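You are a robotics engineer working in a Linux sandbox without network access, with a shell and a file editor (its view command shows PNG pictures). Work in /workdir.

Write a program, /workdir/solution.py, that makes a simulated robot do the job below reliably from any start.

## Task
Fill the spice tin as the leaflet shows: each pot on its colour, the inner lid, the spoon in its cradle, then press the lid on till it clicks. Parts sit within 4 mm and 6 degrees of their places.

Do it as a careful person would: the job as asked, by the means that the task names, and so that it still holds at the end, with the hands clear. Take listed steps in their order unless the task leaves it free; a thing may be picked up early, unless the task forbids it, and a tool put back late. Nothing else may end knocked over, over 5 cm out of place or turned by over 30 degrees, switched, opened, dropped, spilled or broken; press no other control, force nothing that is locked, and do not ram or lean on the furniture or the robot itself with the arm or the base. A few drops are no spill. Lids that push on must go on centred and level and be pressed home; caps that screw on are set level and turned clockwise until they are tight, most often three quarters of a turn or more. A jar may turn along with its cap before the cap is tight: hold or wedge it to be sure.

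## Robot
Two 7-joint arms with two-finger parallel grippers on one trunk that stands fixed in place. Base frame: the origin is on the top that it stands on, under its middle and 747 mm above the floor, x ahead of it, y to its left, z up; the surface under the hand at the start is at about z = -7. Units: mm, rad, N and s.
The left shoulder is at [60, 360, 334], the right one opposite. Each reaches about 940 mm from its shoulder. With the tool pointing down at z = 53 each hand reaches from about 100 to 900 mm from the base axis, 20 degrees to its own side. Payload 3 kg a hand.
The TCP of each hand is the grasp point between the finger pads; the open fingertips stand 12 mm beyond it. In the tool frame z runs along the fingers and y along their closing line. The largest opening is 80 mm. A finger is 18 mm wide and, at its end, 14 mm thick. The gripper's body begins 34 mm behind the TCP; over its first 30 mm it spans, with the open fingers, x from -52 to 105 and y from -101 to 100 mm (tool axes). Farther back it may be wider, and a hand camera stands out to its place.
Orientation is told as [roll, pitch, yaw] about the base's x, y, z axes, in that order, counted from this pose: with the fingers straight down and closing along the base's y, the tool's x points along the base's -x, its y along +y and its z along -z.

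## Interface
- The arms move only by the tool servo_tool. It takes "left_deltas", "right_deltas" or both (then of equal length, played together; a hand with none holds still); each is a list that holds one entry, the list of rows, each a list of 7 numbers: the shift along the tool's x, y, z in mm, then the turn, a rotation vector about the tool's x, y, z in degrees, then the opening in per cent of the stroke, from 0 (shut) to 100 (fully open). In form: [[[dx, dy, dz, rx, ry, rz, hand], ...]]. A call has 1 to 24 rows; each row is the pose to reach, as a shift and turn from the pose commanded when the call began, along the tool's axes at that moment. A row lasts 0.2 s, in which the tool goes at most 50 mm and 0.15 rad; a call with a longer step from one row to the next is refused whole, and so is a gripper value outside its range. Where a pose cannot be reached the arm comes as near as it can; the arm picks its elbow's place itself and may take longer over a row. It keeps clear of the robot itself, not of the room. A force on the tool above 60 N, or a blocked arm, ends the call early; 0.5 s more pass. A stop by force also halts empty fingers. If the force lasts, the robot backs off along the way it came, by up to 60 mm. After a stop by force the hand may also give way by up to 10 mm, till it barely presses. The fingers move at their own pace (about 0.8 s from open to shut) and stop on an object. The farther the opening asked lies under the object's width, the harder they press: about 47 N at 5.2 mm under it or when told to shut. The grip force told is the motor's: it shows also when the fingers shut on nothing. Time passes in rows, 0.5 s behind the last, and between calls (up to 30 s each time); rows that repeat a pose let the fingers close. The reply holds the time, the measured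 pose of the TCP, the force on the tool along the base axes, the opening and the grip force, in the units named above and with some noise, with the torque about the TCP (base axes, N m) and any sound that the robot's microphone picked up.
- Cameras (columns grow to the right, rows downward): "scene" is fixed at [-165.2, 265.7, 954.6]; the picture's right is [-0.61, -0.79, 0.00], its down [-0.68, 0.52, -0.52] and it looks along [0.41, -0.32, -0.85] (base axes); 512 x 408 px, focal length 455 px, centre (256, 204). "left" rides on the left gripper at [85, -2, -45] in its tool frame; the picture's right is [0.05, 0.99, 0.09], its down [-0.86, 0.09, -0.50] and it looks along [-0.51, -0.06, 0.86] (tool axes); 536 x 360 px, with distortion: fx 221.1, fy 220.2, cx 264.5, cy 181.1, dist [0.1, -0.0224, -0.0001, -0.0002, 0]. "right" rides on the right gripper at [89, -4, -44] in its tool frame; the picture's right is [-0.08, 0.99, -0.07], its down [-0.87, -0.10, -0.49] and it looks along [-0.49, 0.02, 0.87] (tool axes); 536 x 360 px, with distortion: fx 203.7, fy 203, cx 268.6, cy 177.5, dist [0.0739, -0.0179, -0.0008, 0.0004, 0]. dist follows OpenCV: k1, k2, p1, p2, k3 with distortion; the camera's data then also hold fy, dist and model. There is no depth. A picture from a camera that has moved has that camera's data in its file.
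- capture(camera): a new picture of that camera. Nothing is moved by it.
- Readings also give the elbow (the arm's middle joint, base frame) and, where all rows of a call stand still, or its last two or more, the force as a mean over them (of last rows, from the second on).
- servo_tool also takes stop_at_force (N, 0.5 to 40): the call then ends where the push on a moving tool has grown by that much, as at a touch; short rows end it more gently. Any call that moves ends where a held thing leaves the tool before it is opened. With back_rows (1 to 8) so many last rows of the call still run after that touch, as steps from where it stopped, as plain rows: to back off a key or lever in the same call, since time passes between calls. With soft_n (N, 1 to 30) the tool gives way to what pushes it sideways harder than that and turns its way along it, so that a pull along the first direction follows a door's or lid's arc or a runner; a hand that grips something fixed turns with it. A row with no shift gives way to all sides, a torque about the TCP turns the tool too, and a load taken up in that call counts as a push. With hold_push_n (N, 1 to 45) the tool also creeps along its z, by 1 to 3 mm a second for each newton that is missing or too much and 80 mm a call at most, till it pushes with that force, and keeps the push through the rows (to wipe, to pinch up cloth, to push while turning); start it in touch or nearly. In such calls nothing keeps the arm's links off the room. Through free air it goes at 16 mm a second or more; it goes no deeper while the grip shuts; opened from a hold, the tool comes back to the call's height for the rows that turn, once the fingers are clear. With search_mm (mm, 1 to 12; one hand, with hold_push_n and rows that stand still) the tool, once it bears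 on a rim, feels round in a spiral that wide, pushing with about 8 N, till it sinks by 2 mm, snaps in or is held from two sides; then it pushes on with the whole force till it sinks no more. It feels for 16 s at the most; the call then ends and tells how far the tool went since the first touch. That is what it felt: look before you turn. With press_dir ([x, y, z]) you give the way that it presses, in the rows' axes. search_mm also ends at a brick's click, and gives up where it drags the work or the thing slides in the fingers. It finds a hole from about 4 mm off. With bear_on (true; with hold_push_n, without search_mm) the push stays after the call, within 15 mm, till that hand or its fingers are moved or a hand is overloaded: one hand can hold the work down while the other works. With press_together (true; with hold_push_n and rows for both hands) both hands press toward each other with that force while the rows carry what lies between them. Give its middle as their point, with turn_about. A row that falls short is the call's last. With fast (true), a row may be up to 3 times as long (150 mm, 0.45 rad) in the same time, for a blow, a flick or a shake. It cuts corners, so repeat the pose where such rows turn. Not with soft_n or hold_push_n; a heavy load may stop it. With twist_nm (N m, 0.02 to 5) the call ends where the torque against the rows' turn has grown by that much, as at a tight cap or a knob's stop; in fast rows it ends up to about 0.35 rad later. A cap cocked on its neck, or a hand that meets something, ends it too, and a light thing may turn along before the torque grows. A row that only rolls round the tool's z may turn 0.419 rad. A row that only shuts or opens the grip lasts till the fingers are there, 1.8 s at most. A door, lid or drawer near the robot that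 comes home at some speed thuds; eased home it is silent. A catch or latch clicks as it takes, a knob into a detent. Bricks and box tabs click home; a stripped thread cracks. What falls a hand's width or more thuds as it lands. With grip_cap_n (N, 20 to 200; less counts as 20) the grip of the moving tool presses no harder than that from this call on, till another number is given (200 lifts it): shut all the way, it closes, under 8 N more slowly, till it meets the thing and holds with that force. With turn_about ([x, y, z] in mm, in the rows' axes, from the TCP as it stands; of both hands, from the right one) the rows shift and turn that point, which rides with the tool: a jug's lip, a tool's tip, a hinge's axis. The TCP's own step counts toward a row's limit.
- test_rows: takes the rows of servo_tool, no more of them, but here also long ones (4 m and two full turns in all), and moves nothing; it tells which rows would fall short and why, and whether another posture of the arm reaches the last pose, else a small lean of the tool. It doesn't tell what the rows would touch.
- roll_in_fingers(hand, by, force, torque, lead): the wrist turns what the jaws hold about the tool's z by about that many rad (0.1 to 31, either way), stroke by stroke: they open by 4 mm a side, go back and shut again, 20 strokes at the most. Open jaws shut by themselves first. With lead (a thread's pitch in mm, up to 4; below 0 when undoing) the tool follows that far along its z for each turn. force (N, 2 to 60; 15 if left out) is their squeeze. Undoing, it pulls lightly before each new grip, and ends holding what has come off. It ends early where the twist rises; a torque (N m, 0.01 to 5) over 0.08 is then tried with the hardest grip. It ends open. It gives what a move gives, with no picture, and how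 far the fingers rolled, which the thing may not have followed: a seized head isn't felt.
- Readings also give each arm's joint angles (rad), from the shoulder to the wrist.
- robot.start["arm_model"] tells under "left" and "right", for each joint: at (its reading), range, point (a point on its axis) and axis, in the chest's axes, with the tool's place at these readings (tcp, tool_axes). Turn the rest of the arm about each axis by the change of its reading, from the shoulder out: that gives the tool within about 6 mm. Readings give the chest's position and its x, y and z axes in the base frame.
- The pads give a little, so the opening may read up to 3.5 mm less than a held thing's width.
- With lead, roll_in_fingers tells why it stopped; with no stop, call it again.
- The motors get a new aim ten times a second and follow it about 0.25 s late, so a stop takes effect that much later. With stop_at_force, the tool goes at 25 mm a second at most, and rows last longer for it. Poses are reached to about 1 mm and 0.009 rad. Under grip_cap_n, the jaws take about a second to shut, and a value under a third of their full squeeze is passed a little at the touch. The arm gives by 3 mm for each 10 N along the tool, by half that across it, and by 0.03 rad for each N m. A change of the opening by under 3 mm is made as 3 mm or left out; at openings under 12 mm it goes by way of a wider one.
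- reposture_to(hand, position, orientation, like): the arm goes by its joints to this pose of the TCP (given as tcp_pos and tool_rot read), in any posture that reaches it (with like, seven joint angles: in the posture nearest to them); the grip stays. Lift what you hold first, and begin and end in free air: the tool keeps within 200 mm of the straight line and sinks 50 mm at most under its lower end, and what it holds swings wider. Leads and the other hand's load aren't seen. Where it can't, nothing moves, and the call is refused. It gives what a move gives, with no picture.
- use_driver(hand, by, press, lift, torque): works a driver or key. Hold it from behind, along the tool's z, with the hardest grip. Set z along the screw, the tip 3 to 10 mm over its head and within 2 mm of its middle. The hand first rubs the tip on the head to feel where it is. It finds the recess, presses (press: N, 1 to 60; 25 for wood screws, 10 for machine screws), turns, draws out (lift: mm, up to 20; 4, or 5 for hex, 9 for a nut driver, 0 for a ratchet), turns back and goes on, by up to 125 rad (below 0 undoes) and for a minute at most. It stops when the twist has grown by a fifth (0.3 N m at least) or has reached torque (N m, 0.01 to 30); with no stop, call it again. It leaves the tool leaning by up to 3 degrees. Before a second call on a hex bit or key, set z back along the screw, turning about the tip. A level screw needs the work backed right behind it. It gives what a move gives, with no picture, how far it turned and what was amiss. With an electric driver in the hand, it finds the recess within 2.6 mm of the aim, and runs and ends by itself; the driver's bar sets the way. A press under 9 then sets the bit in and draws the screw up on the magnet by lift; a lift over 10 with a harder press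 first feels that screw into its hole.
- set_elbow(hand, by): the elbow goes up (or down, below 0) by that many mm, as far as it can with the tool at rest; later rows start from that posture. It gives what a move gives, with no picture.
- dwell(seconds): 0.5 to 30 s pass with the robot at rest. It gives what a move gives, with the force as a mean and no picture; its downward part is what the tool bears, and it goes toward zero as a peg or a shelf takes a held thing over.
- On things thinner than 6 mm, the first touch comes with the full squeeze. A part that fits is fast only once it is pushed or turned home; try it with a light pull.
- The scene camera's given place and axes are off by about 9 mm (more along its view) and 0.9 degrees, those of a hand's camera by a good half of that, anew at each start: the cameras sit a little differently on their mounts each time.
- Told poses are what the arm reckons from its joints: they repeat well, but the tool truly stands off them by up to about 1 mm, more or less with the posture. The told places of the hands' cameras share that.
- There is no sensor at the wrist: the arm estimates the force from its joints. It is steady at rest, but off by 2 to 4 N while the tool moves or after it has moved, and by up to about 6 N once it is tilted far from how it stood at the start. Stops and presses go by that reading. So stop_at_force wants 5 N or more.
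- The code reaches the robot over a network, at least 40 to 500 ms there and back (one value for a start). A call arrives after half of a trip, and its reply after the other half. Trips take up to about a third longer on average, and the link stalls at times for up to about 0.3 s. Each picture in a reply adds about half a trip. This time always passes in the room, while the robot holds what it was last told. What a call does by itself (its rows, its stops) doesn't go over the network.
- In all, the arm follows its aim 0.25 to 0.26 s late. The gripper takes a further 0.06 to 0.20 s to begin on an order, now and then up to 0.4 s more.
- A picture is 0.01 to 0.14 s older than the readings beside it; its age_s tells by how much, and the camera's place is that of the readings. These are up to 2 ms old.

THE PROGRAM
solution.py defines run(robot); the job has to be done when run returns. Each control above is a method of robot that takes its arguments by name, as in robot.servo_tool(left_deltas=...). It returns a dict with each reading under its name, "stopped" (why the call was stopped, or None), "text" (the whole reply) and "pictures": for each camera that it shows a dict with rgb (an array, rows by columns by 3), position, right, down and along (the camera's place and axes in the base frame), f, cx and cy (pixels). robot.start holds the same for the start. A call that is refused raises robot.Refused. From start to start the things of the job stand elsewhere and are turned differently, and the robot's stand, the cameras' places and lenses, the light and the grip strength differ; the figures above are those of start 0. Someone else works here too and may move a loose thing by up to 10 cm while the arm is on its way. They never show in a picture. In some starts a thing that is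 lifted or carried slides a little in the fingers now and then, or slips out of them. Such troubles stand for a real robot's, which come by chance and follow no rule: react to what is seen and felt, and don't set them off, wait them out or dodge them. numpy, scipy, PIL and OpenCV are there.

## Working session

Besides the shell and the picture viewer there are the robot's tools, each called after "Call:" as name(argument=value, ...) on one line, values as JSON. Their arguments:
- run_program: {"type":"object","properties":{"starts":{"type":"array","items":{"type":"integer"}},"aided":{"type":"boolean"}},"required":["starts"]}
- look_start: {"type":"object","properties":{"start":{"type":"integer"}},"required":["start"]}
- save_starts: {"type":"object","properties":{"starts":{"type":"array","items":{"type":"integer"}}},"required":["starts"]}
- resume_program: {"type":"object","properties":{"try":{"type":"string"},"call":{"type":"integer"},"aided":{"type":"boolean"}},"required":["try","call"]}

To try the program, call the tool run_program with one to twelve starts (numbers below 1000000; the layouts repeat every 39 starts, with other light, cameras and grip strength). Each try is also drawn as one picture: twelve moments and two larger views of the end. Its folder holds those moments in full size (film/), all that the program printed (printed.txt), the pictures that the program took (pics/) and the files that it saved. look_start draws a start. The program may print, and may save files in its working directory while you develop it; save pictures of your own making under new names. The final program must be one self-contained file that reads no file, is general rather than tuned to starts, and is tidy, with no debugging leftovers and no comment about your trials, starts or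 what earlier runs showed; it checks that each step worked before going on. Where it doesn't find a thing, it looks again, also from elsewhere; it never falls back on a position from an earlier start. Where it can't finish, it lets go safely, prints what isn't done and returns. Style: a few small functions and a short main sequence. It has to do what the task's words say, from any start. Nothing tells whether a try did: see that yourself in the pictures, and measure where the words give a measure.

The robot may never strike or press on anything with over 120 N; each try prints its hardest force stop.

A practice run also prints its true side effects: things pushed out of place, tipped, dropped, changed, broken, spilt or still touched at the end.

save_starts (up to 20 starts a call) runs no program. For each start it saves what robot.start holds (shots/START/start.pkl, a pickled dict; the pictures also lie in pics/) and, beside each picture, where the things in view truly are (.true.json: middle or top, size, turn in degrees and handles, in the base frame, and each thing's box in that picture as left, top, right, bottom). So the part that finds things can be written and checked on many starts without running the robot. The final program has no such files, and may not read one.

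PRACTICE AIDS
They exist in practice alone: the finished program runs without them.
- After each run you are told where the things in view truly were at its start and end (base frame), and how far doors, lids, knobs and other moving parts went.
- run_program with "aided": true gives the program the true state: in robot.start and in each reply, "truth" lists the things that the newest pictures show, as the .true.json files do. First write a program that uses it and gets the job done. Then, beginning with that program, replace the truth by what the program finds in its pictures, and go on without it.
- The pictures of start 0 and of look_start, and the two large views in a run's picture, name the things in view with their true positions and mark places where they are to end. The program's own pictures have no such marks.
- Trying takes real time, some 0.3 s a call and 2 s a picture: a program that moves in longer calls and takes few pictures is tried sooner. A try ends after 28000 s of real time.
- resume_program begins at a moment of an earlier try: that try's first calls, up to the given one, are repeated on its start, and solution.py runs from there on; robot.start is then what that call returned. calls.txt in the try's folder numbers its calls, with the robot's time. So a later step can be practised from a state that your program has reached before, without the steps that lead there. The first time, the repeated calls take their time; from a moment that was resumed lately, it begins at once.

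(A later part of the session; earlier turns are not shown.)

```bash
cd /workdir && cat src/d_arm.py src/e_bench.py
```

```text
# ---------------------------------------------------------------- moving

class Trouble(Exception):
    """A step did not work out."""


class NoWay(Trouble):
    """An arm can't get to where it is wanted."""


def hand_points(opening, tip):
    """Points on the hand (tool frame), with the fingers counted as far out as tip."""
    finger = np.vstack([lattice(np.linspace(-9, 9, 5), np.linspace(0, 14, 4), [tip]),
                        *(lattice((-9, 9), [y], [z]) for y, z in ((15, -5), (20, -13), (25, -21), (26, -30)))])
    fingers = [(finger + (0, opening / 2, 0)) * (1, side, 1) for side in (-1, 1)]
    body = [lattice((-20, 20), range(-98, 99, 7), [-34]), lattice((-32, 32), range(-100, 101, 20), (-52, -85))]
    camera = [lattice(range(62, 123, 12), (-22, 0, 22), [-38]), lattice((-52, 120), (-20, 20), (-55, -80))]
    wrist = [at_height(loop(46)[::6], z) for z in (-115, -150, -200, -260)]
    return np.vstack(fingers + body + camera + wrist)


class Arm:
    """One arm with its hand and camera."""

    def __init__(self, robot, side):
        self.robot, self.side, self.sign = robot, side, 1 if side == "left" else -1
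        self.shoulder = np.add(robot.start["chest position"], robot.start["arm_model"][side]["point"][0])
        self.camera_fix, self.white = np.eye(4), np.ones(3)
        self.width, self.load, self.clicked, self.dead_ends = 80.0, None, False, []
        self.read(robot.start)

    def read(self, reply):
        pose = shift(*reply[self.side + "_tcp_pos"])
        pose[:3, :3] = Rotation.from_euler("xyz", reply[self.side + "_tool_rot"]).as_matrix() @ DOWN[:3, :3]
        if self.load:
            self.load.pose = pose @ inv(self.pose) @ self.load.pose
        self.pose, self.opening, self.view = pose, reply[self.side + "_opening"], None
        self.elbow = reply[self.side + "_elbow"] - self.shoulder
        self.clicked |= bool(re.search("heard:.*(click|snap)", reply["text"]))
        return reply

    def look(self):
        self.view = self.view or View(self, self.robot.capture(camera=self.side)["pictures"][self.side])
        return self.view

    def rows(self, poses):
        steps = inv(self.pose) @ np.array(poses)
        turns = Rotation.from_matrix(steps[:, :3, :3]).as_rotvec(degrees=True)
        for last, this in zip(turns, turns[1:]):  # count on past half a turn
            this -= 360 * unit(this) * (norm(this - last) > 180)
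        return {self.side + "_deltas": [np.c_[steps[:, :3, 3], turns, [self.width / 0.8] * len(steps)].tolist()]}

    def reaches(self, poses):
        """How many of the poses the arm could go through in turn."""
        try:
            short = re.search(r"fall short: row (\d+)", self.robot.test_rows(**self.rows(poses))["text"])
        except self.robot.Refused:
            return 0
        return int(short[1]) - 1 if short else len(poses)

    def follow(self, corners, pace=45.0, retreat=True, **options):
        """Go through the poses, by pace mm a row. True if a touch that was asked for ends the move."""
        path = [self.pose]
        for corner in corners:
            last, step = path[-1], inv(path[-1]) @ corner
            spin = Rotation.from_matrix(step[:3, :3]).as_rotvec()
            count = int(max(norm(step[:3, 3]) / pace, norm(spin) / 0.13)) + 1
            path += [last @ shift(*step[:3, 3] * k) @ turn(*spin * k) for k in np.arange(1, count + 1) / count]
        for k in range(1, len(path), 24):
            reply = self.read(self.robot.servo_tool(**self.rows(path[k:k + 24]), **options))
            if reply["stopped"] and "as was asked" in reply["text"]:
                return True
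            if "blocked" in reply["text"] and retreat:
                self.follow([path[k - 1]], retreat=False)
            if reply["stopped"] or "out of reach" in reply["text"]:
                raise Trouble(f"the {self.side} arm stopped: {reply['stopped'] or 'out of reach'}")
        return False

    def rise(self, height, pace=45.0):
        """Go up to that height, aslant if the way straight up is barred."""
        lift, aside = height - self.pose[2, 3], (-160, -80, -30, 0, 30, 80, 160)
        if lift > 3:
            tops = [shift(*way) @ self.pose for way in sorted(lattice(aside, aside, [lift]), key=norm)]
            self.follow([next((top for top in tops if self.reaches([top])), tops[0])], pace)

    def grip(self, width):
        self.width = width
        self.read(self.robot.servo_tool(**self.rows([self.pose] * 3)))

    def bear_down(self, **options):
        """Press the held thing lightly straight down."""
        down = (-self.pose[2, :3]).tolist()
        self.read(self.robot.servo_tool(**self.rows([self.pose] * 3), hold_push_n=9, press_dir=down, **options))

    def polar(self, pose):
        """A pose as bearing, radius, height, two leans and the roll, seen from the shoulder."""
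        x, y, _ = pose[:3, 3] - self.shoulder
        local = turn(z=-np.arctan2(y, x)) @ pose @ DOWN
        roll = wrap(heading(local) + self.sign * np.pi / 4) - self.sign * np.pi / 4
        lean = Rotation.from_matrix((local @ turn(z=-roll))[:3, :3]).as_rotvec()
        return np.array([np.arctan2(y, x), np.hypot(x, y), pose[2, 3], lean[0], lean[1], roll])

    def unpolar(self, bearing, radius, z, lean_x, lean_y, roll):
        place = shift(*self.shoulder[:2]) @ turn(z=bearing) @ shift(radius, 0, z)
        return place @ turn(lean_x, lean_y) @ turn(z=roll) @ DOWN

    def route(self, start, end, berth=320):
        """Poses along the straight way, bent so that it gives the shoulder a berth."""
        first, last = self.polar(start), self.polar(end)
        share, sweep = np.arange(1, 7) / 6, (last[0] - first[0]) / np.pi
        way = first + np.outer(share, last - first)
        chord = np.sinc(sweep) / sum(k * np.sinc(k * sweep) / r for k, r in ((1 - share, first[1]), (share, last[1])))
        swerve = 400 * np.minimum(share, 1 - share) * min(1, 3 * abs(sweep) + abs(last[5] - first[5]) / 2)
        way[:, 1] = np.maximum(chord, np.minimum(way[:, 1] + swerve, berth))
        return [self.unpolar(*row) for row in way]

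    def strain(self, poses):
        """How awkward the poses are for the arm; infinite where they are out of its reach."""
        axes = np.swapaxes(poses[..., :3, :3], -1, -2)
        flange = poses[..., :3, 3] - 207 * axes[..., 2, :] - self.shoulder
        outward = unit(np.einsum("...ij,...j", axes[..., :2, :2], flange[..., :2]))
        wrist = flange - 88 * np.einsum("...i,...ij", outward, axes[..., :2, :])
        reach, from_other_arm = norm(wrist, axis=-1), np.hypot(wrist[..., 0], wrist[..., 1] + 2 * self.shoulder[1])
        roll = np.abs(wrap(np.arctan2(-outward[..., 1], -outward[..., 0]) + self.sign * np.pi / 4))
        cost = ((reach - np.clip(reach, 260, 650)) / 25) ** 2 + (215 / reach) ** 20
        cost += (roll / 2) ** 4 + (230 / from_other_arm) ** 12
        return np.where((reach > 188) & (reach < 708) & (roll < 2.75) & (from_other_arm > 185), cost, np.inf)

    def is_splayed(self):
        """Whether the elbow has swung far out to one side."""
        x, y = unit((self.pose @ shift(z=-207))[:2, 3] - self.shoulder[:2])
        return abs(self.elbow @ (-y, x, 0)) > 160

    def reposture(self, pose, twist=0.0):
        """Go by the joints, elbow up, with the shoulder twisted against the upper arm by that much."""
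        bearing, *_, roll = self.polar(pose)
        try:
            reply = self.read(self.robot.reposture_to(
                hand=self.side, position=pose[:3, 3].tolist(),
                orientation=Rotation.from_matrix((pose @ DOWN)[:3, :3]).as_euler("xyz").tolist(),
                like=[twist - self.sign * bearing, 0, -twist, 2.3, 0, 0.85, self.sign * roll]))
        except self.robot.Refused as refusal:
            raise NoWay(f"the {self.side} arm finds no way: {refusal}") from refusal
        if reply["stopped"]:
            raise Trouble(f"the {self.side} arm stopped: {reply['stopped']}")


# ---------------------------------------------------------------- the workplace

AREA = (60, -780), (660, 900)
# Where the left camera looks to cover the table: x, y, distance, yaw, pitch. The right one mirrors it.
INNER_SIGHTS = [(350, 290, 400, 0, 0.4), (310, 170, 340, 0, 0.7), (340, 60, 380, -0.9, 0.4)]
OUTER_SIGHTS = [(360, 380, 400, 0.9, 0.4), (340, 550, 400, 0, 0.5), (340, 660, 380, 1.2, 0.3)]
CAMERA, GAZE = shift(87, 0, -45), np.array([-0.5, 0, 0.87])  # roughly, in the tool frame
HIGH = 320  # a hand at this height passes over the leaflet
UPRIGHT = 510  # at this reach the upper arm stands upright, so that the shoulder can be twisted freely
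LEANS = np.radians([-55, -43, -36, -28, -20, -10, 0, 10, 20, 26, 32, 38, 45, 57, 70])
# Grips on a toppled pot: place along its axis, width, depth of the fingertips past the axis, the tool's two leans.
RESCUES = ([(46.5, 15.5, depth, 0, lean) for depth in (5, -1) for lean in (-90, -70, -45, 45, 60, 75, 90)]
           + [(z, 55, depth, 0, lean) for z, depth in ((18, 8), (9, 0), (18, -4), (27, -4), (18, -12), (27, -12))
              for lean in (-150, -120, -90, -60, *range(45, 170, 15))]
           + [(width / 2, width, depth, lean, 0) for width, depth in ((36, -12), (53, 4)) for lean in (-90, 90)])
Move = namedtuple("Move", "cost take leave opening width")
TRUNK = Thing("trunk", pose=np.eye(4), shape=TIN._replace(tubes=[disc(75, -60, 290)] + [
    (60, y, 0, radius, -60, top) for y in (-360, 360) for radius, top in ((104, 130), (86, 600))]))


def viewpoint(target, distance, yaw, pitch):
    """The tool pose from which the hand's camera faces the target."""
    return shift(*target) @ turn(z=yaw) @ turn(y=pitch) @ DOWN @ inv(CAMERA) @ shift(*-distance * GAZE)


def grips(part):
    """Ways to hold a part: the tool's poses in its frame before and after the fingers shut, openings and prices.

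    There is a row for each kind of grip and a column for each yaw. Fingers that come down askew
    turn the part into line as they shut.
    """
    scale = part.scale
    kinds = [(shift(scale * x, 0, scale * tips + 12 * np.cos(lean) + 8 * np.sin(abs(lean))), askew,
              turn(y=lean) @ DOWN, scale * width, 15 + 38 * askew ** 2, price)
             for width, tips, x, askew, price in part.shape.holds for lean in LEANS]
    if part.is_toppled:
        kinds = [(shift(z=scale * z), 0, turn(*np.radians(leans)) @ DOWN @ shift(z=depth - 12), scale * width, 9,
                  0.7 * (12 - depth) * np.sin(np.radians(norm(leans)))) for z, width, depth, *leans in RESCUES]
    yaws = np.array([turn(z=yaw) for yaw in around(2 if part.shape is SPOON else 24)])
    rows = [(place @ yaws @ turn(z=askew) @ tool, place @ yaws @ tool, width + play, width, price)
            for place, askew, tool, width, play, price in kinds]
    return map(np.array, zip(*rows))


class Bench:
    """The two arms, of which one works while the other stands aside, and what is known of the things."""

    def __init__(self, robot):
        self.arms = [Arm(robot, "left"), Arm(robot, "right")]
        self.arm, self.aside = self.arms[0], {}
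        self.tin = self.layout = self.wells = None
        self.parts, self.seated = [], []
        self.taken_at = self.swung_to = None
        self.slants = itertools.cycle((1.0, -1.5, -2.4, 1.6, -0.8))

    def known(self, *left_out):
        names = [thing.name for thing in left_out]
        return [thing for thing in [self.tin, *self.parts] if thing.pose is not None and thing.name not in names]

    def base(self, part):
        """The thing that has the part's seat: the inner lid for the spoon, else the tin."""
        return self.parts[-3] if part.shape is SPOON else self.tin

    def goal(self, part, stop=None):
        """Where the part is to go: to its seat, unless there is a stopover."""
        base = self.base(part)
        seat = shift(*base.middle[:2], self.tin.pose[2, 3]) @ turn(z=heading(base.pose))
        return seat @ shift(*base.scale * part.seat[:3, 3]) if stop is None else stop

    def is_over_tin(self, pose):
        return pose is not None and norm((pose - self.tin.pose)[:2, 3]) < self.tin.radius

    def is_covered(self):
        return self.is_over_tin(self.parts[-1].pose)

    @property
    def area(self):
        """The stretch of the table on which parts are sought: what the hands can work on beside the tin."""
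        return np.clip([self.layout[:2, 3] - 720, self.layout[:2, 3] + 720], *AREA)

    @property
    def clearance(self):
        """The height of a hand from which a held part passes over the tin."""
        return self.layout[2, 3] + 130 * self.tin.scale + 12

    def above(self, poses):
        lifted = np.array(poses)
        lifted[..., 2, 3] = np.maximum(poses[..., 2, 3], self.clearance)
        return lifted

    def crowding(self, poses, hand, things, least_gap=2):
        """How near the hand comes to anything at these poses; infinite where it would touch."""
        points = hand @ np.swapaxes(poses[..., :3, :3], -1, -2) + poses[..., None, :3, 3]
        beside, behind, up = np.moveaxis(apply(inv(self.layout), points), -1, 0)
        leaflet = 205 + 0.45 * up - behind
        gap = np.min([up + BOARD, 830 - np.abs(beside), np.maximum(leaflet, 4 + leaflet / 30)]
                     + [thing.distance(points) for thing in things + [TRUNK]], axis=(0, -1))
        return np.where(gap > least_gap, 30 / (np.abs(gap - least_gap) + 1), np.inf)

    def costs(self, arm, part, pose, holds, openings):
        """The cost of each of these grips on the part at that pose."""
        tools, there = pose @ holds, part.at(pose)
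        costs = arm.strain(np.linspace(tools, self.above(tools), 3)).max(axis=0)
        costs += 12 * (1 + np.minimum(holds[..., 2, 2], tools[..., 2, 2]))  # leaning
        for gap in (apart(tools, tried) for tried in arm.dead_ends):
            costs += np.where(gap < 0.01, np.inf, 20 * np.exp(-(gap / 35) ** 2))
        costs[tools[..., 2, 2] > -0.48] = np.inf
        near = [thing for thing in self.known(part) if thing.distance(there.middle) < 280]
        tip, least_gap = (12, 0) if part.is_toppled else (6, 2)
        for opening, (back, weight) in itertools.product(set(openings), ((0, 0.8), (18, 0.2), (40, 0.2))):
            chosen, hand = np.isfinite(costs) & (openings == opening)[:, None], hand_points(opening, tip) - (0, 0, back)
            costs[chosen] += weight * self.crowding(tools[chosen], hand, near + [there], least_gap)
        return costs

    def best_move(self, arm, part, stop):
        """The cheapest move that brings a part to its goal."""
        goal, (takes, leaves, openings, widths, prices) = self.goal(part, stop), grips(part)
        total = (self.costs(arm, part, part.pose, takes, openings)[:, :, None]
                 + self.costs(arm, part, goal, leaves, openings)[:, None] + prices[:, None, None])
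        total[np.any(takes != leaves, axis=(1, 2, 3))] += np.inf if stop is None else 4
        if part.shape.is_round:
            total += 0.3 * np.abs(wrap(around(24) + heading(goal) - around(24)[:, None] - heading(part.pose)))
        else:
            total += np.where(np.eye(takes.shape[1]), 0, np.inf)
        row, i, j = np.unravel_index(np.argmin(total), total.shape)
        return Move(total[row, i, j], part.pose @ takes[row, i], goal @ leaves[row, j], openings[row], widths[row])

    def plan(self, part, stop):
        """The best move that the working arm can really make, if need be from another posture."""
        arm = self.arm
        for _ in range(16):
            move = self.best_move(arm, part, stop)
            if move.cost == np.inf:
                break
            arm.width = move.opening
            over, play = self.above(move.take), [shift(x, y, -3) @ move.leave for x, y in lattice((-3, 3), (-3, 3))]
            there = [*arm.route(arm.pose, over), move.take, over]
            onward = arm.route(over, self.above(move.leave)) + play
            reached = 0 if arm in self.aside else arm.reaches(there + onward)
            if reached == len(there + onward):
                return move
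            arm.dead_ends.append(move.take if reached < len(there) else move.leave)
            if self.swing(move.take):
                arm.dead_ends.pop()
        raise Trouble(f"the {arm.side} arm can't move the {part.name}")

    def swing(self, pose):
        """Bring the arm into its natural posture, high above a pose or short of it. False if it already stands so."""
        arm = self.arm
        bearing, radius, *_, roll = arm.polar(pose)
        over, short = (arm.unpolar(share * bearing, np.clip(radius, 380, 480), HIGH, 0, 0, roll) for share in (1, 0.6))
        if arm.pose is self.swung_to and min(apart(over, arm.pose), apart(short, arm.pose)) < 80:
            return False
        arm.rise(HIGH)
        try:
            arm.reposture(over)
        except NoWay:
            arm.reposture(short)
        self.aside.pop(arm, None)
        self.swung_to = arm.pose
        return True

    def travel(self, *poses):
        """Bring the working hand to the first of these poses above the things to which it finds a way."""
        arm = self.arm
        for pose, afresh in itertools.product(poses, (False, True)):
            is_far = norm((pose - arm.pose)[:2, 3]) > 100
            if afresh or arm in self.aside or (is_far and arm.is_splayed() and not arm.load):
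                self.swing(pose)
            for route in (arm.route(arm.pose, pose, berth) for berth in (320, 400)):
                if arm.reaches(route) == len(route):
                    arm.follow(route, pace=25 if arm.load else 45)
                    return
        raise NoWay(f"the {arm.side} arm finds no way")

    def room(self, arm):
        """How far a hand may go to its side. There may be a wall beyond the work and the robot's own width."""
        return 320 if self.layout is None else np.clip(arm.sign * self.layout[1, 3] + 670, 320, 780)

    def use(self, arm):
        """Work with this arm. The other stands aside, its upper arm upright and its slim side toward the work."""
        for other in self.arms:
            if other is not arm and self.aside.get(other, 0) < self.room(other) - 20:
                bearing = np.arcsin((other.sign * self.room(other) - other.shoulder[1]) / UPRIGHT)
                toward = other.polar(self.layout @ DOWN)[0] if self.room(other) > 400 else -other.sign * 0.6
                other.rise(HIGH)
                other.reposture(other.unpolar(bearing, UPRIGHT, HIGH, 0, 0, 0), other.sign * (bearing - toward))
                self.aside[other] = self.room(other)
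        self.arm = arm

    def use_nearer(self, spot):
        """Change to the other arm if the hand is empty and that arm is much nearer to the spot."""
        if not self.arm.load:
            self.use(min(self.arms, key=lambda arm: norm(spot - arm.shoulder) + 450 * (arm is not self.arm)))

    def look_at(self, target, slant=0.0, distance=270, pitch=0.25, earlier=()):
        """A picture of the target from about that angle beside the line from the shoulder, unlike earlier ones."""
        arm, tries = self.arm, lattice(around(24) - np.pi, (-0.4, -0.15, 0.1, 0.35, 0.6, 0.85))
        bearing = arm.polar(shift(*target) @ DOWN)[0]
        poses = np.array([self.above(viewpoint(target, distance, bearing + yaw, lean)) for yaw, lean in tries])
        cost = arm.strain(poses) + self.crowding(poses, hand_points(80, 12), [])
        cost += (tries - (slant, pitch)) ** 2 @ (3, 8)
        for view in earlier:
            parallax = norm(unit((poses @ CAMERA)[:, :3, 3] - target) - unit(view.pose[:3, 3] - target), axis=1)
            cost += 8 * np.exp(-(parallax / 0.25) ** 2)
        self.travel(*poses[np.argsort(cost)[:np.isfinite(cost).sum()][:40:8]])
        return arm.look()

    def survey(self, arm, sights):
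        """Pictures of the table from those sights for which the arm has room."""
        views = []
        self.use(arm)
        for x, y, distance, yaw, pitch in sights:
            if y < self.room(arm):
                arm.rise(HIGH - 80)
                self.travel(viewpoint((x, arm.sign * y, 0), distance, arm.sign * yaw, pitch))
                views.append(arm.look())
        return views
```

View /workdir/tmp/sheet_048.png

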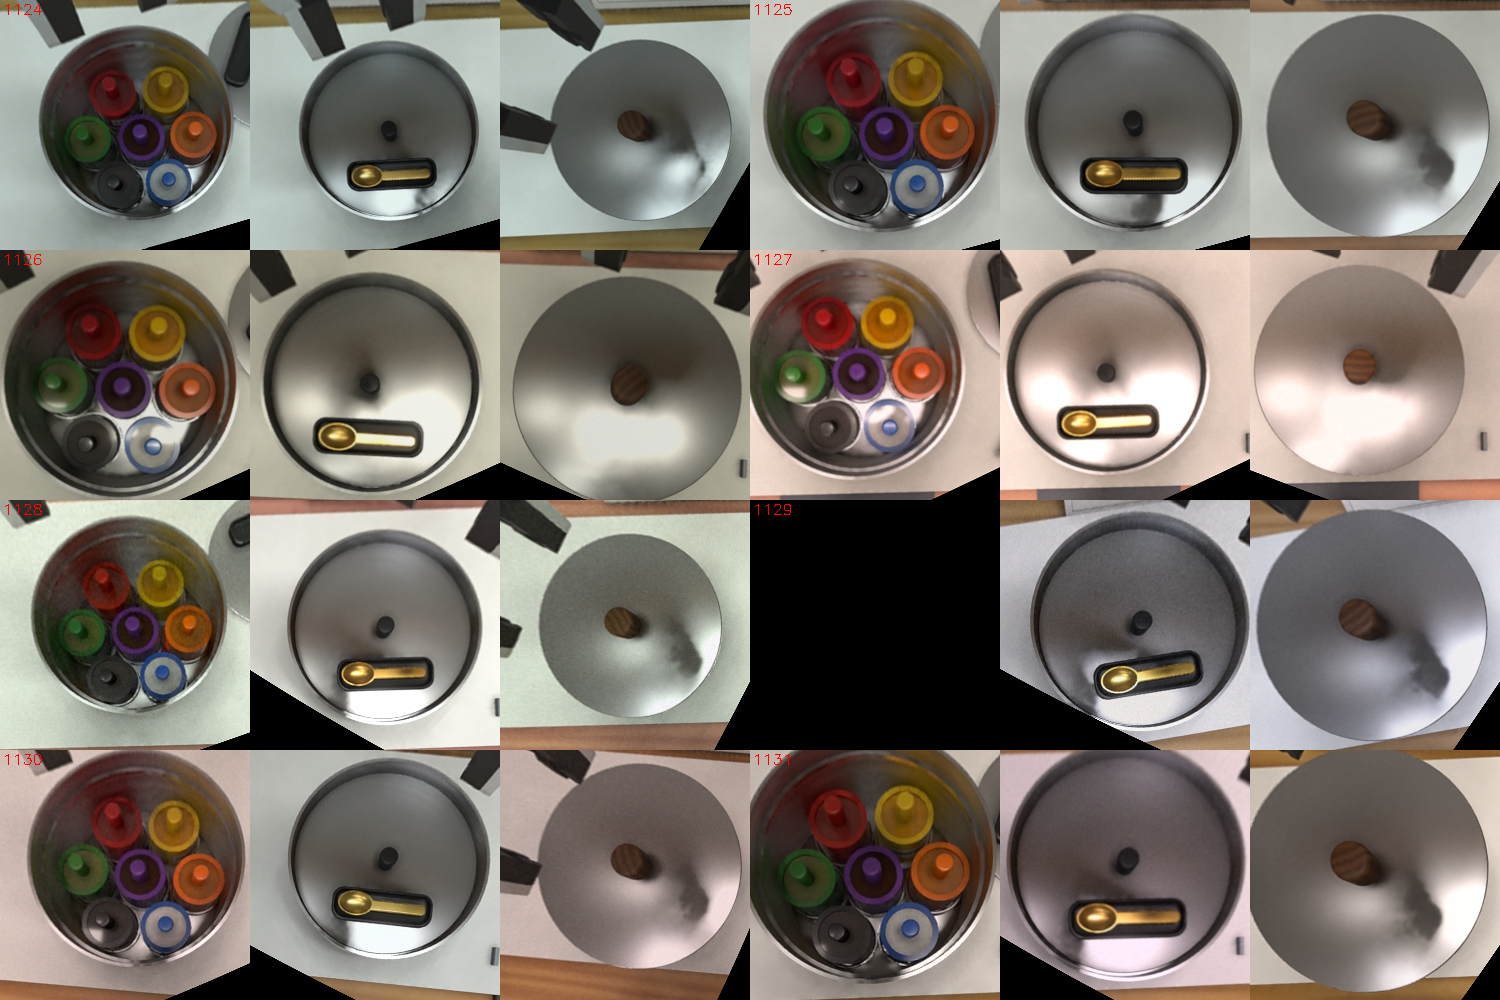

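View /workdir/tmp/sheet_049.png

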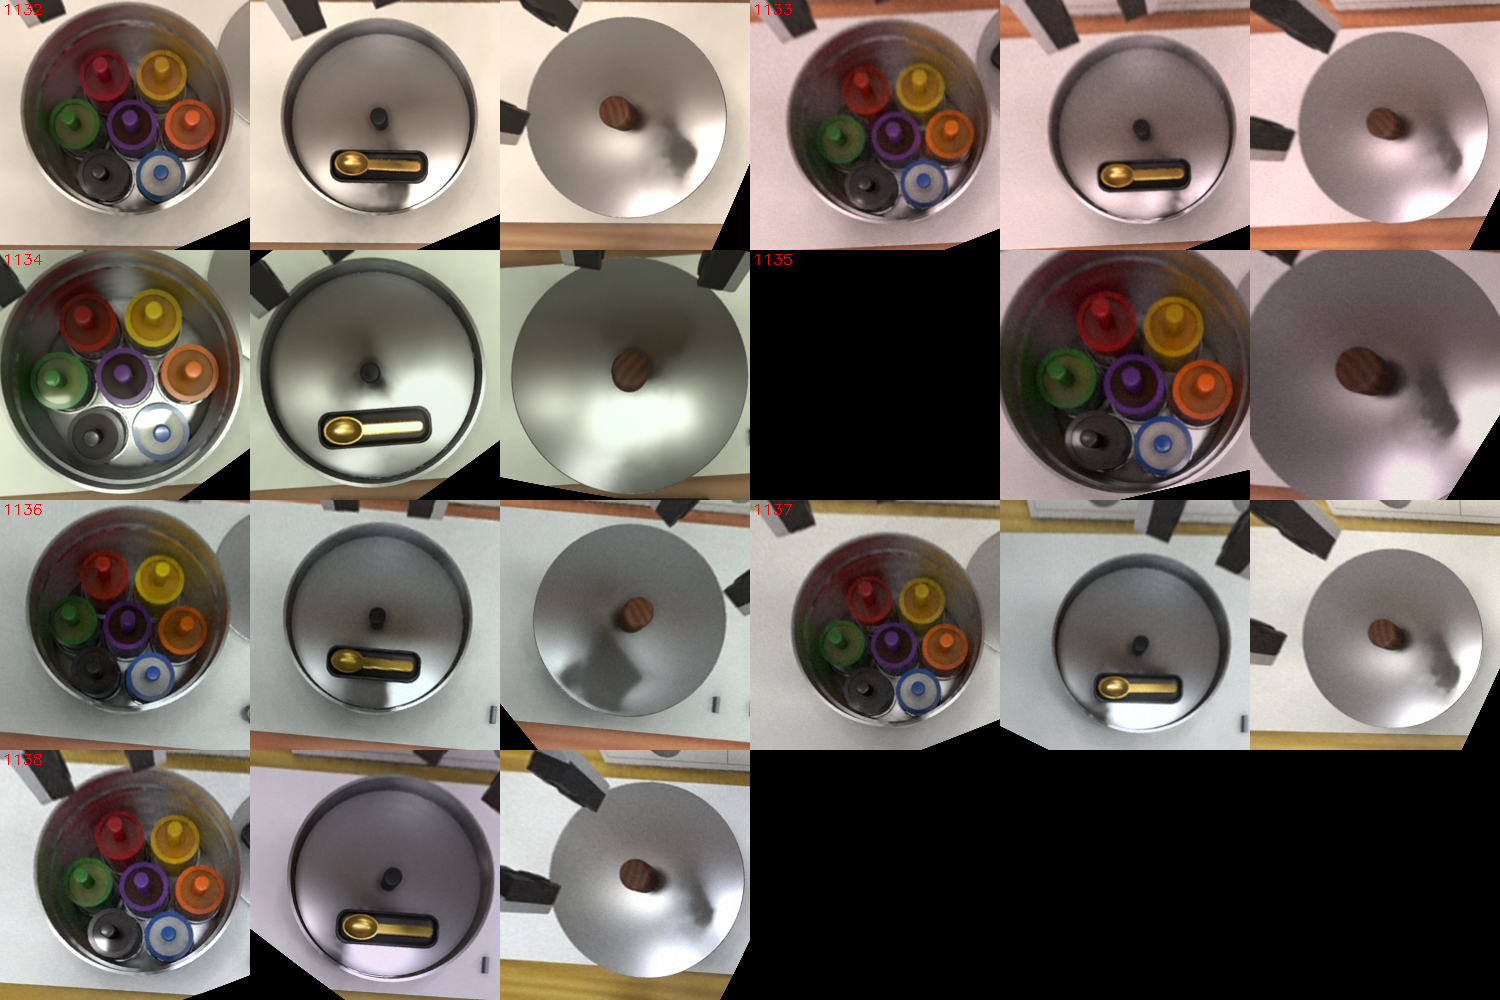

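```bash
cd /workdir && ls runs/048_start1129 runs/048_start1129/film; ls runs/048_start1129/pics | tail -130 | tr '\n' ' '; echo; sed -n 300,420p runs/048_start1129/calls.txt | cut -c1-200; cat tmp/strip.py; cat mk.sh
```

```text
runs/048_start1129:
calls.txt
film
film.png
pics
printed.txt
solution.py

runs/048_start1129/film:
00_0s.png
01_31s.png
02_60s.png
03_116s.png
04_146s.png
05_184s.png
06_232s.png
07_291s.png
08_363s.png
09_463s.png
10_586s.png
11_695s.png
251_right.json 251_right.png 256_right.json 256_right.png 261_right.json 261_right.png 270_right.json 270_right.png 276_right.json 276_right.png 279_right.json 279_right.png 283_right.json 283_right.png 286_right.json 286_right.png 289_right.json 289_right.png 292_right.json 292_right.png 296_right.json 296_right.png 302_right.json 302_right.png 310_right.json 310_right.png 317_right.json 317_right.png 320_right.json 320_right.png 324_right.json 324_right.png 330_right.json 330_right.png 335_right.json 335_right.png 338_right.json 338_right.png 341_right.json 341_right.png 344_right.json 344_right.png 347_right.json 347_right.png 356_left.json 356_left.png 361_left.json 361_left.png 367_left.json 367_left.png 370_left.json 370_left.png 373_left.json 373_left.png 376_left.json 376_left.png 379_left.json 379_left.png 382_left.json 382_left.png 387_left.json 387_left.png 392_left.json 392_left.png 400_left.json 400_left.png 408_left.json 408_left.png 411_left.json 411_left.png 414_left.json 414_left.png 417_left.json 417_left.png 420_left.json 420_left.png 425_left.json 425_left.png 430_left.json 430_left.png 438_left.json 438_left.png 441_left.json 441_left.png 444_left.json 444_left.png 447_left.json 447_left.png 451_left.json 451_left.png 458_left.json 458_left.png 461_left.json 461_left.png 464_left.json 464_left.png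 467_left.json 467_left.png 470_left.json 470_left.png 478_right.json 478_right.png 482_right.json 482_right.png 484_right.json 484_right.png 487_right.json 487_right.png 490_right.json 490_right.png 494_right.json 494_right.png 500_right.json 500_right.png 504_right.json 504_right.png 510_right.json 510_right.png 519_right.json 519_right.png 527_right.json 527_right.png 530_right.json 530_right.png 534_right.json 534_right.png 537_right.json 537_right.png 540_right.json 540_right.png 
300 411.4 s servo_tool
301 411.5 s capture
302 411.6 s test_rows
303 413.2 s servo_tool
304 413.2 s capture
305 413.4 s test_rows
306 415.2 s servo_tool
307 415.2 s capture
308 415.3 s test_rows
309 418.3 s servo_tool
310 418.4 s capture
311 418.5 s test_rows
312 423.9 s servo_tool
313 424.0 s capture
314 439.2 s test_rows
315 440.4 s servo_tool
316 444.6 s reposture_to
317 448.4 s reposture_to
318 448.5 s test_rows
319 448.6 s test_rows
320 450.7 s servo_tool
321 450.8 s capture
322 451.0 s test_rows
323 451.1 s test_rows
324 452.9 s servo_tool
325 457.4 s servo_tool
326 457.4 s capture
327 460.4 s servo_tool
328 461.4 s servo_tool
329 462.6 s servo_tool
330 463.6 s servo_tool
331 463.7 s capture
332 463.8 s test_rows
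333 465.3 s servo_tool
334 465.4 s capture
335 465.5 s test_rows
336 471.0 s servo_tool
337 471.1 s capture
338 471.2 s test_rows
339 476.6 s servo_tool
340 476.6 s capture
341 476.7 s test_rows
342 480.9 s servo_tool
343 481.0 s capture
344 484.9 s test_rows
345 486.9 s servo_tool
346 486.9 s capture
347 497.9 s test_rows
348 498.0 s test_rows
349 500.9 s servo_tool
350 501.0 s capture
351 501.2 s test_rows
352 501.3 s test_rows
353 503.1 s servo_tool
354 507.7 s servo_tool
355 507.7 s capture
356 510.8 s servo_tool
357 512.4 s servo_tool
358 513.4 s servo_tool
359 513.4 s test_rows
360 515.2 s servo_tool
361 515.3 s test_rows
362 520.0 s servo_tool
363 520.1 s capture
364 525.5 s servo_tool
365 527.4 s servo_tool
366 529.4 s servo_tool
367 530.2 s servo_tool
368 531.6 s servo_tool
369 532.6 s servo_tool
370 532.6 s capture
371 532.7 s test_rows
372 534.3 s servo_tool
373 534.4 s capture
374 534.6 s test_rows
375 537.5 s servo_tool
376 537.6 s capture
377 537.7 s test_rows
378 541.9 s servo_tool
379 541.9 s capture
380 542.0 s test_rows
381 547.4 s servo_tool
382 547.5 s capture
383 551.0 s test_rows
384 551.1 s test_rows
385 555.2 s servo_tool
386 555.3 s capture
387 555.5 s test_rows
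388 555.6 s test_rows
389 557.4 s servo_tool
390 561.8 s servo_tool
391 561.9 s capture
392 565.0 s servo_tool
393 566.4 s servo_tool
394 567.3 s servo_tool
395 567.4 s test_rows
396 569.2 s servo_tool
397 569.2 s test_rows
398 572.2 s servo_tool
399 572.3 s capture
400 573.2 s test_rows
401 575.0 s servo_tool
402 575.1 s capture
403 575.6 s test_rows
404 579.7 s servo_tool
405 579.8 s capture
406 579.9 s test_rows
407 582.9 s servo_tool
408 583.0 s capture
409 585.9 s test_rows
410 590.1 s servo_tool
411 590.2 s capture
412 592.8 s servo_tool
413 594.3 s servo_tool
414 596.2 s servo_tool
415 597.0 s servo_tool
416 598.3 s servo_tool
417 599.3 s servo_tool
418 599.3 s capture
419 599.4 s test_rows
420 600.4 s servo_tool
import sys,glob,os,cv2,numpy as np
run,a,b=sys.argv[1],int(sys.argv[2]),int(sys.argv[3])
n=lambda f:int(os.path.basename(f).split('_')[0])
F=[f for f in sorted(glob.glob('runs/%s/pics/*.png'%run),key=n) if a<=n(f)<=b]
I=[]
for f in F:
    im=cv2.resize(cv2.imread(f),(322,216),interpolation=cv2.INTER_AREA); cv2.putText(im,os.path.basename(f)[:5],(2,14),0,0.5,(0,0,255),1); I.append(im)
I+=[0*I[0]]*(-len(I)%5)
cv2.imwrite('tmp/strip.png',np.vstack([np.hstack(I[k:k+5]) for k in range(0,len(I),5)])); print(len(F))
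#!/bin/bash
cd /workdir; cat src/[a-h]_*.py > solution.py; [ "$1" = dev ] && cat src/z_tail.py >> solution.py; [ -n "$2" ] && cat $2 >> solution.py; python3 -m py_compile solution.py; wc -l solution.py
```

```bash
cd /workdir && python3 tmp/strip.py 048_start1129 335 445
```

```text
26
```

View /workdir/tmp/strip.png

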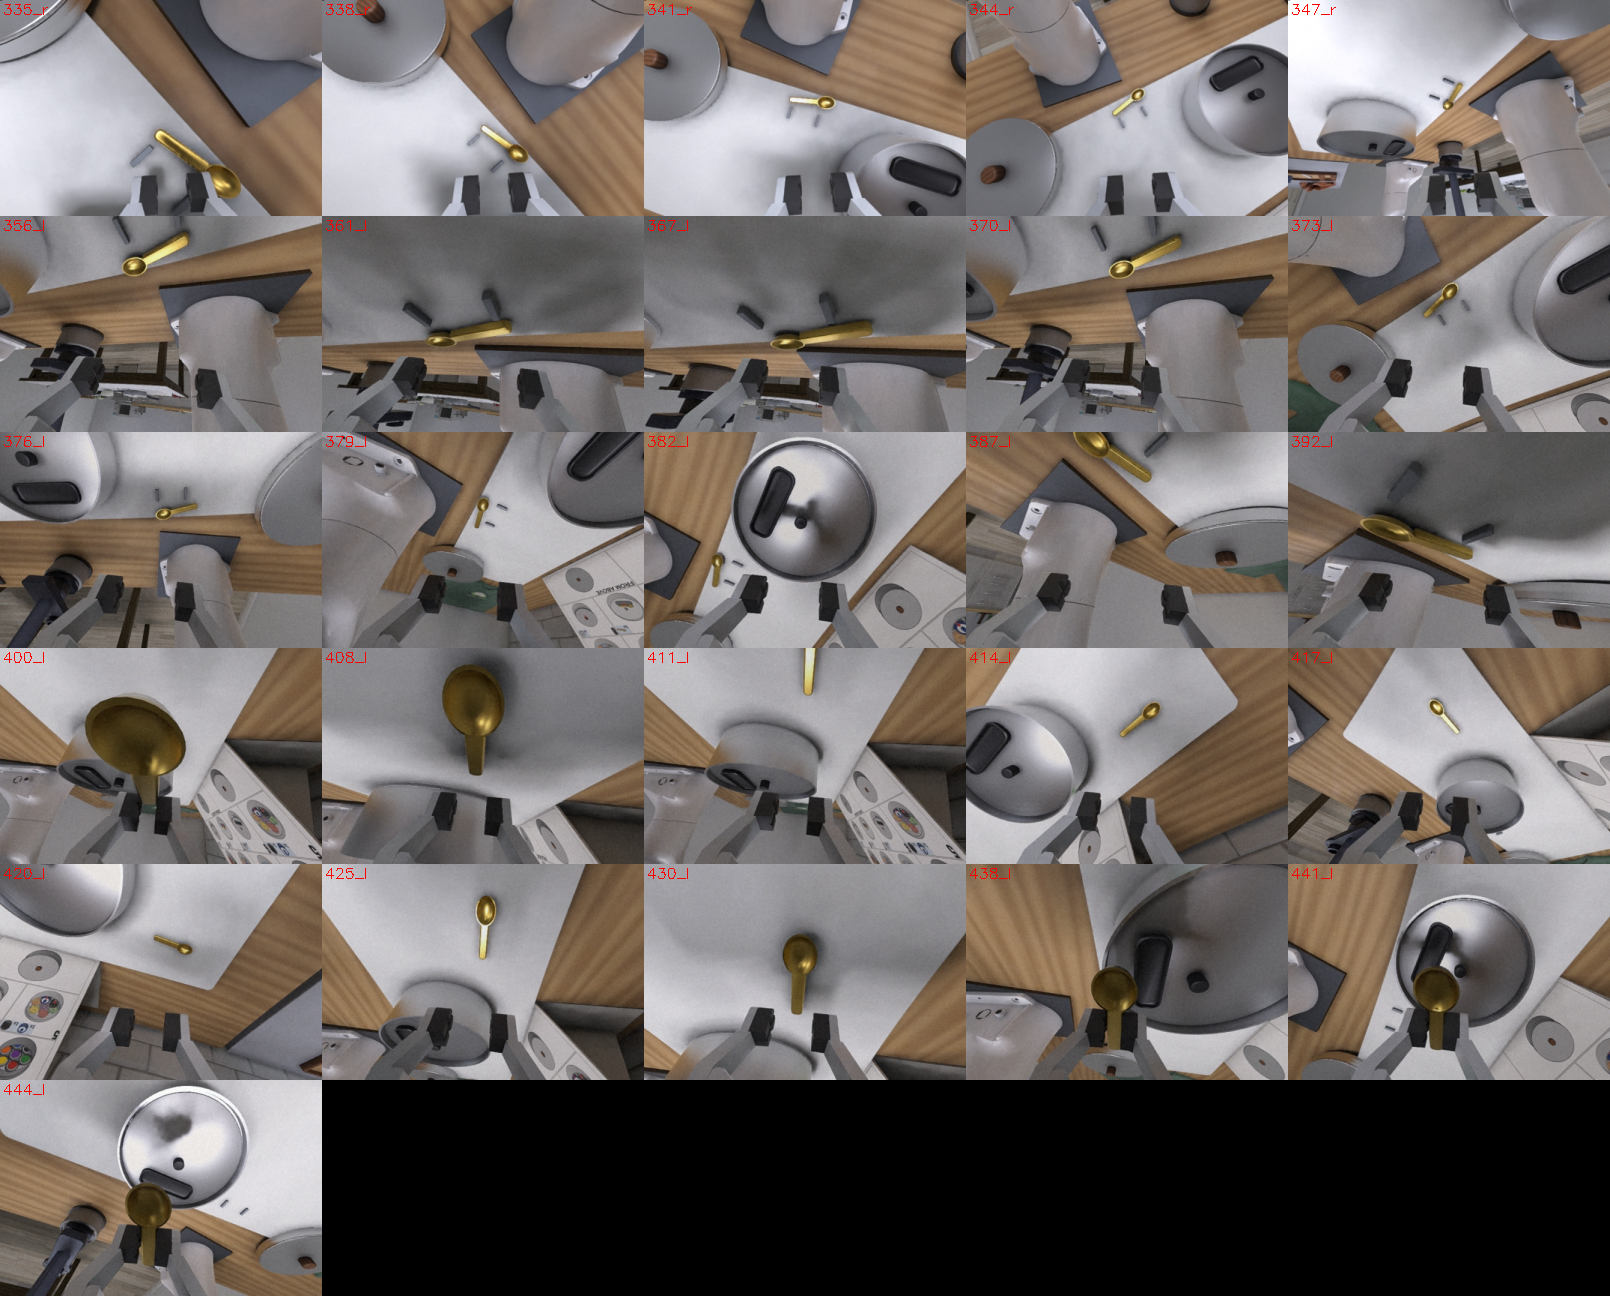

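View /workdir/runs/048_start1129/film.png

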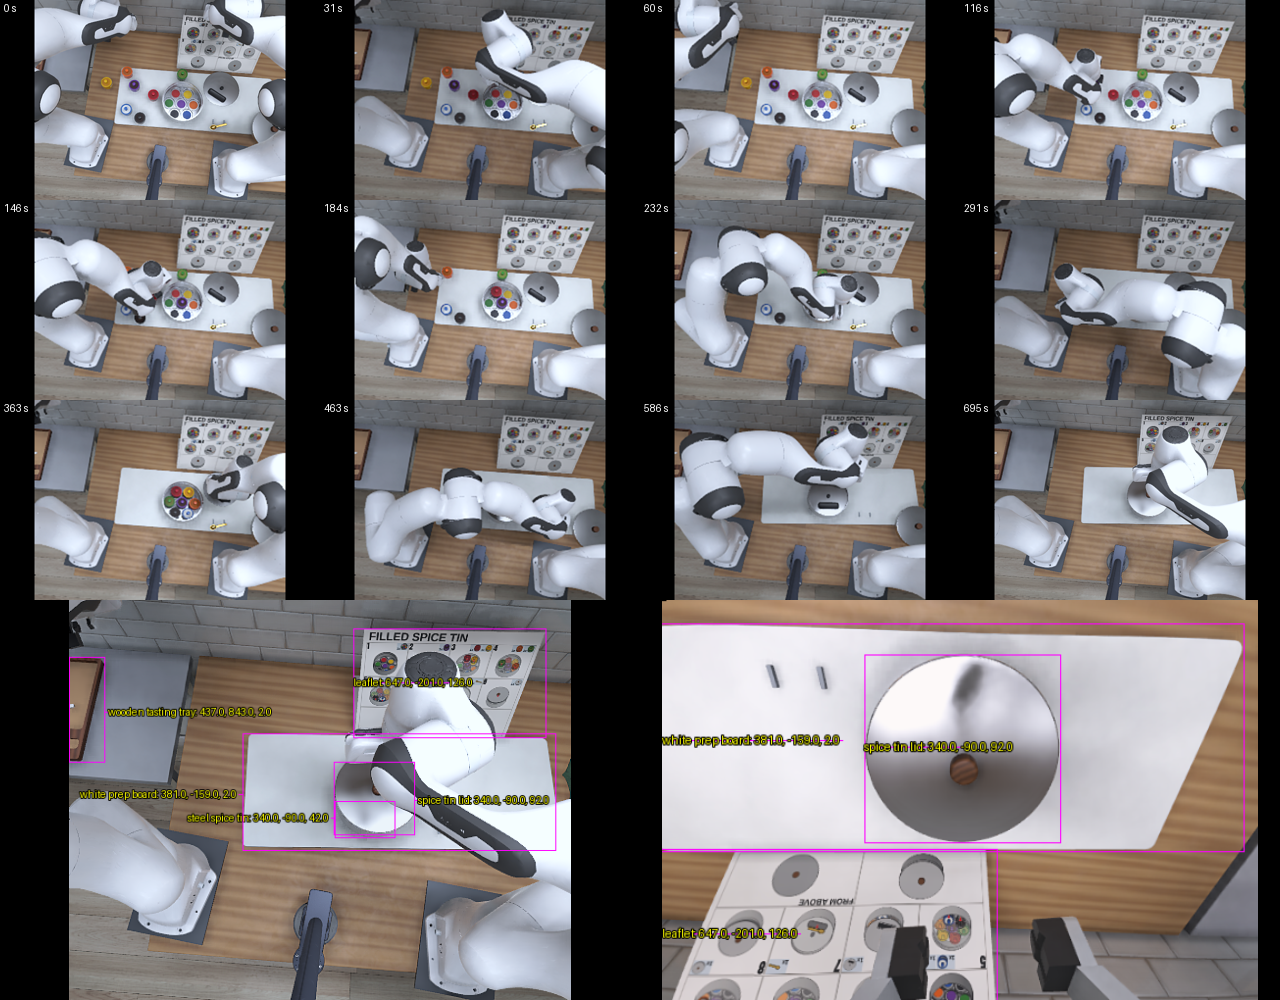

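```bash
cd /workdir && cat src/z_tail.py && cat lg.py && ./mk.sh dev && grep -n "SPOON" src/*.py | cut -c1-220
```

```text
# ======== development log
import pickle as _pk, time as _tm, traceback as _tb
np.set_printoptions(precision=1, suppress=True, linewidth=200)
_LOG = open('log.txt', 'w'); _S = dict(clock=0, truth={}, shots=[], bench=None)
def _log(*a): print('%6.1f' % _S['clock'], *a, file=_LOG, flush=True)
def _desc(t): return '%s c%s yaw%.1f tilt%.1f' % (t.name, t.middle, np.degrees(heading(t.pose)), np.degrees(np.arccos(min(1, t.pose[2, 2])))) if t.pose is not None else t.name + ' MISSING'
def _true(t):
    n = {'tin': 'steel spice tin', 'lid': 'spice tin lid', 'inner lid': 'flat inner lid', 'spoon': 'brass spice spoon'}.get(t.name, t.name.replace(' pot', ' spice pot'))
    x = _S['truth'].get(n)
    if not x: return ''
    if t.pose is None: return 'TRUE %s tilt %s' % (x['centre'], x['tilt'])
    return 'ERR %s%s ttilt %s' % (t.middle - x['centre'], '' if t.shape.is_round else ' dyaw %.1f' % np.degrees(wrap(heading(t.pose) - np.radians(x['yaw']))), x['tilt'])
def _extra(r): return ' | '.join(l for l in r['text'].split('\n') if not l.startswith(('left_', 'right_', 'chest', 'left joints', 'right joints', 'clock')))[:230].replace('the force on the tool changed by as much as was asked; the commanded pose now lies on the row\'s line, as far along as the tool got', 'TOUCH')
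class _Spy:
    def __init__(s, r): s.r = r; s.start = r.start; s.Refused = r.Refused
    def __getattr__(s, name):
        def call(**k):
            try: r = getattr(s.r, name)(**k)
            except s.Refused as e: _log('   REFUSED', name, e); raise
            _S['clock'] = r.get('clock', _S['clock'])
            side = k.get('hand') or k.get('camera') or ('left' if 'left_deltas' in k else 'right')
            if name == 'capture':
                _S['truth'].update({t['name']: t for t in r.get('truth') or []})
                b = _S['bench']; a = [a for a in b.arms if a.side == side][0]
                d = dict(r['pictures'][side], side=side, tool=a.pose, opening=a.opening, truth=r.get('truth'), tag=_S['clock'], fix=a.camera_fix, white=a.white,
                         things={t.name: t.pose for t in [b.tin] + b.parts if t}, scale=b.tin and b.tin.scale, seated=[t.name for t in b.seated], layout=b.layout)
                d['rgb'] = cv2.imencode('.png', d['rgb'])[1]; _S['shots'].append(d)
            elif name == 'test_rows':
                if 'short' in r['text']: _log('     test', r['text'][:200])
            else:
                _log('    ', name[:5], side[0], np.array(r[side + '_tcp_pos']), 'rot', np.degrees(r[side + '_tool_rot']).round(), 'F', np.array(r[side + '_force']), 'w', r[side + '_opening'], 'q', np.array(r[side + '_joint angles']), _extra(r))
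            return r
        return call
def _wrap(name, before=None, after=None):
    f = globals()[name]
    def g(*a, **k):
        if before: _log(before(*a, **k))
        t0 = _tm.process_time(); r = f(*a, **k)
        if after: _log(after(r, *a, **k), '(%.1fs)' % (_tm.process_time() - t0))
        return r
    globals()[name] = g
_fit = refit
def refit(*a, **k):
    r = _fit(*a, **k); _S['score'] = r[1]; _S['mm'] = -1; return r
_mm = mismatch
def mismatch(*a):
    _S['mm'] = _mm(*a); return _S['mm']
_wrap('track', after=lambda r, b, t, *a, **k: '  track%s #%d %s sc%.2f mm%.2f %s %s' % (' held' * (t is b.arm.load), len(_S['shots']) - 1, 'ok' if r else 'LOST', _S['score'], _S['mm'], _desc(t), _true(t)))
_wrap('seek', after=lambda r, b, t, *a: '  SEEK #%d %s %s %s' % (len(_S['shots']) - 1, r, _desc(t), _true(t)))
_wrap('measure_tin', after=lambda r, *a: '  measure s%.3f sc%.2f %s %s' % (r[0].scale, r[1], _desc(r[0]), _true(r[0])))
_wrap('find_everything', after=lambda r, b: 'FOUND\n' + '\n'.join('         found %s %s' % (_desc(t), _true(t)) for t in [b.tin] + b.parts))
_wrap('put_in', before=lambda b, p, unsure: ('PUT ' if unsure or p.offset(b.goal(p))[0] > 3.3 else 'ok ') + p.name)
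_wrap('next_step', after=lambda r, b, p: '  move %s' % r.arm.side + ('' if r.stop is None else ' STOPOVER %s %s c%.0f' % (r.part.name[:3], r.stop[:3, 3], r.cost)))
_wrap('lower', after=lambda r, b, p, g, *a: '  lower %s dz %.1f' % ('ok' if r else 'JAM', p.pose[2, 3] - g[2, 3]))
_wrap('is_seated', after=lambda r, b, p: '  seated? %s %s' % (r, np.array(p.offset(b.goal(p)))))
def _tinit(s, m): Exception.__init__(s, m); _log('TROUBLE', m)
Trouble.__init__ = _tinit
_binit = Bench.__init__
def _bi(s, r): _binit(s, r); _S['bench'] = s
Bench.__init__ = _bi
_run = run
def run(robot):
    try: _run(_Spy(robot))
    except Exception: _log(_tb.format_exc()); print(_tb.format_exc()[-600:])
    _log('END cpu', _tm.process_time()); _pk.dump(_S['shots'], open('shots.pkl', 'wb'))
#!/usr/bin/env python3
"""compact summary of dev logs"""
import sys,re,glob,numpy as np
for d in sorted(sum((glob.glob(f'/workdir/runs/{a}*') for a in sys.argv[1:]),[])):
    print('==',d.split('/')[-1]); line=''; errs=[]; tests=0
    for l in open(d+'/log.txt'):
        w=l.split()
        if not w: continue
        if 'PUT' in l: print(line,end='\n' if len(line)>100 else ' | '); line='%s %s:'%(w[0][:-2],w[2][:3]); continue
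        m=re.search(r'ERR \[([^]]*)\]',l); e=np.abs(np.array(m.group(1).split(),float)).max() if m else 0
        if ' test ' in l: tests+=1; continue
        if tests and w[1] not in('servo',): line+=' t%d'%tests; tests=0
        if ' measure ' in l: line+=' %s/%s'%(w[2],w[3])
        elif w[0]=='found':
            if e>4 or 'MISSING' in l: line+=' ['+' '.join(w[1:])+']'
        elif ' track' in l:
            m=re.search(r'track( held)? #(\d+) (\w+) sc(\S+) mm(\S+) (\w+)',l); h,n,ok,sc,mm,nm=m.groups()
            tl=re.search(r' tilt(\S+).*ttilt (\d+)',l); dt=abs(float(tl.group(1))-float(tl.group(2))) if tl else 0
            if ok=='LOST' and (sc=='0.00' or e>15): line+=' -'
            elif ok=='LOST' or e>(3.7 if nm=='lid' else 2.4) or float(sc)<.45 or float(mm)>.5 or dt>3: line+=' {#%s %s%s %s sc%s mm%s e%.1f dt%.0f}'%(n,nm,h or '',ok,sc,mm,e,dt)
        elif 'SEEK' in l: line+=' <SEEK %s %s %s e%.0f tilt%s>'%(w[2],w[3][0],w[4],e,'/'.join(re.findall(r'tilt ?(\d+)',l)))
        elif len(w)>1 and w[1]=='move': line+=' '+(w[2][0].upper() if 'STOP' not in l else ' '.join(w[2:-1]))
        elif ' lower' in l and w[2]=='ok' and abs(float(w[4]))<1.6: pass
        elif ' lower' in l: line+=' %s%s'%('dz' if w[2]=='ok' else 'JAM',w[4])
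        elif 'seated?' in l:
            v=np.array(re.search(r'\[([^]]*)\]',l).group(1).split(),float)
            x=' %s%.1f/%.1f'%('=' if w[2]=='True' else 'NOT',*v)
            if v[0]<30 and (v[0]>1.7 or v[1]>2) and not line.endswith(x): line+=x
        elif 'TROUBLE' in l and 'held thing left' in l: pass
        elif 'TROUBLE' in l or 'REFUSED' in l: line+=' !!'+' '.join(w[:1]+w[2:]).replace('the ','')[:110]+'!!'
        elif 'held thing left' in l: line+=' SLIP'
        elif len(w)>1 and w[1]=='repos': pass
        elif 'heard' in l: line+=' ('+re.search(r'heard: [^|]*',l).group(0).strip()+')'
        elif 'END' in l: line+=' END '+w[0]+' cpu '+w[3][:4]
        elif len(w)>1 and w[1] not in('servo','FOUND','ok'): line+='\n'+l.rstrip()
    print(line)
1426 solution.py
src/b_parts.py:35:BOARD, SPOON_REST = 12.0, 7.0
src/b_parts.py:56:SPOON = Shape(
src/e_bench.py:41:    yaws = np.array([turn(z=yaw) for yaw in around(2 if part.shape is SPOON else 24)])
src/e_bench.py:64:        return self.parts[-3] if part.shape is SPOON else self.tin
src/f_find.py:42:             [("spoon", SPOON, BRASS, CRADLE)], [("lid", LID, WALNUT, shift(z=LID_SEAT))]]
src/f_find.py:45:        levels = [2, -BOARD] + [SPOON_REST + 2] * (group[0].shape is SPOON)
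src/f_find.py:69:        levels, limit = [-BOARD, 0, thing.scale * SPOON_REST * (thing.shape is SPOON)], 4.5
src/g_job.py:144:    if part.shape is SPOON:  # the fingertips bear on the cradle's rim
src/g_job.py:184:    return distance < (2.5 if part.shape is SPOON else 3.3) and angle < (7 if part.shape is POT else 5)
```

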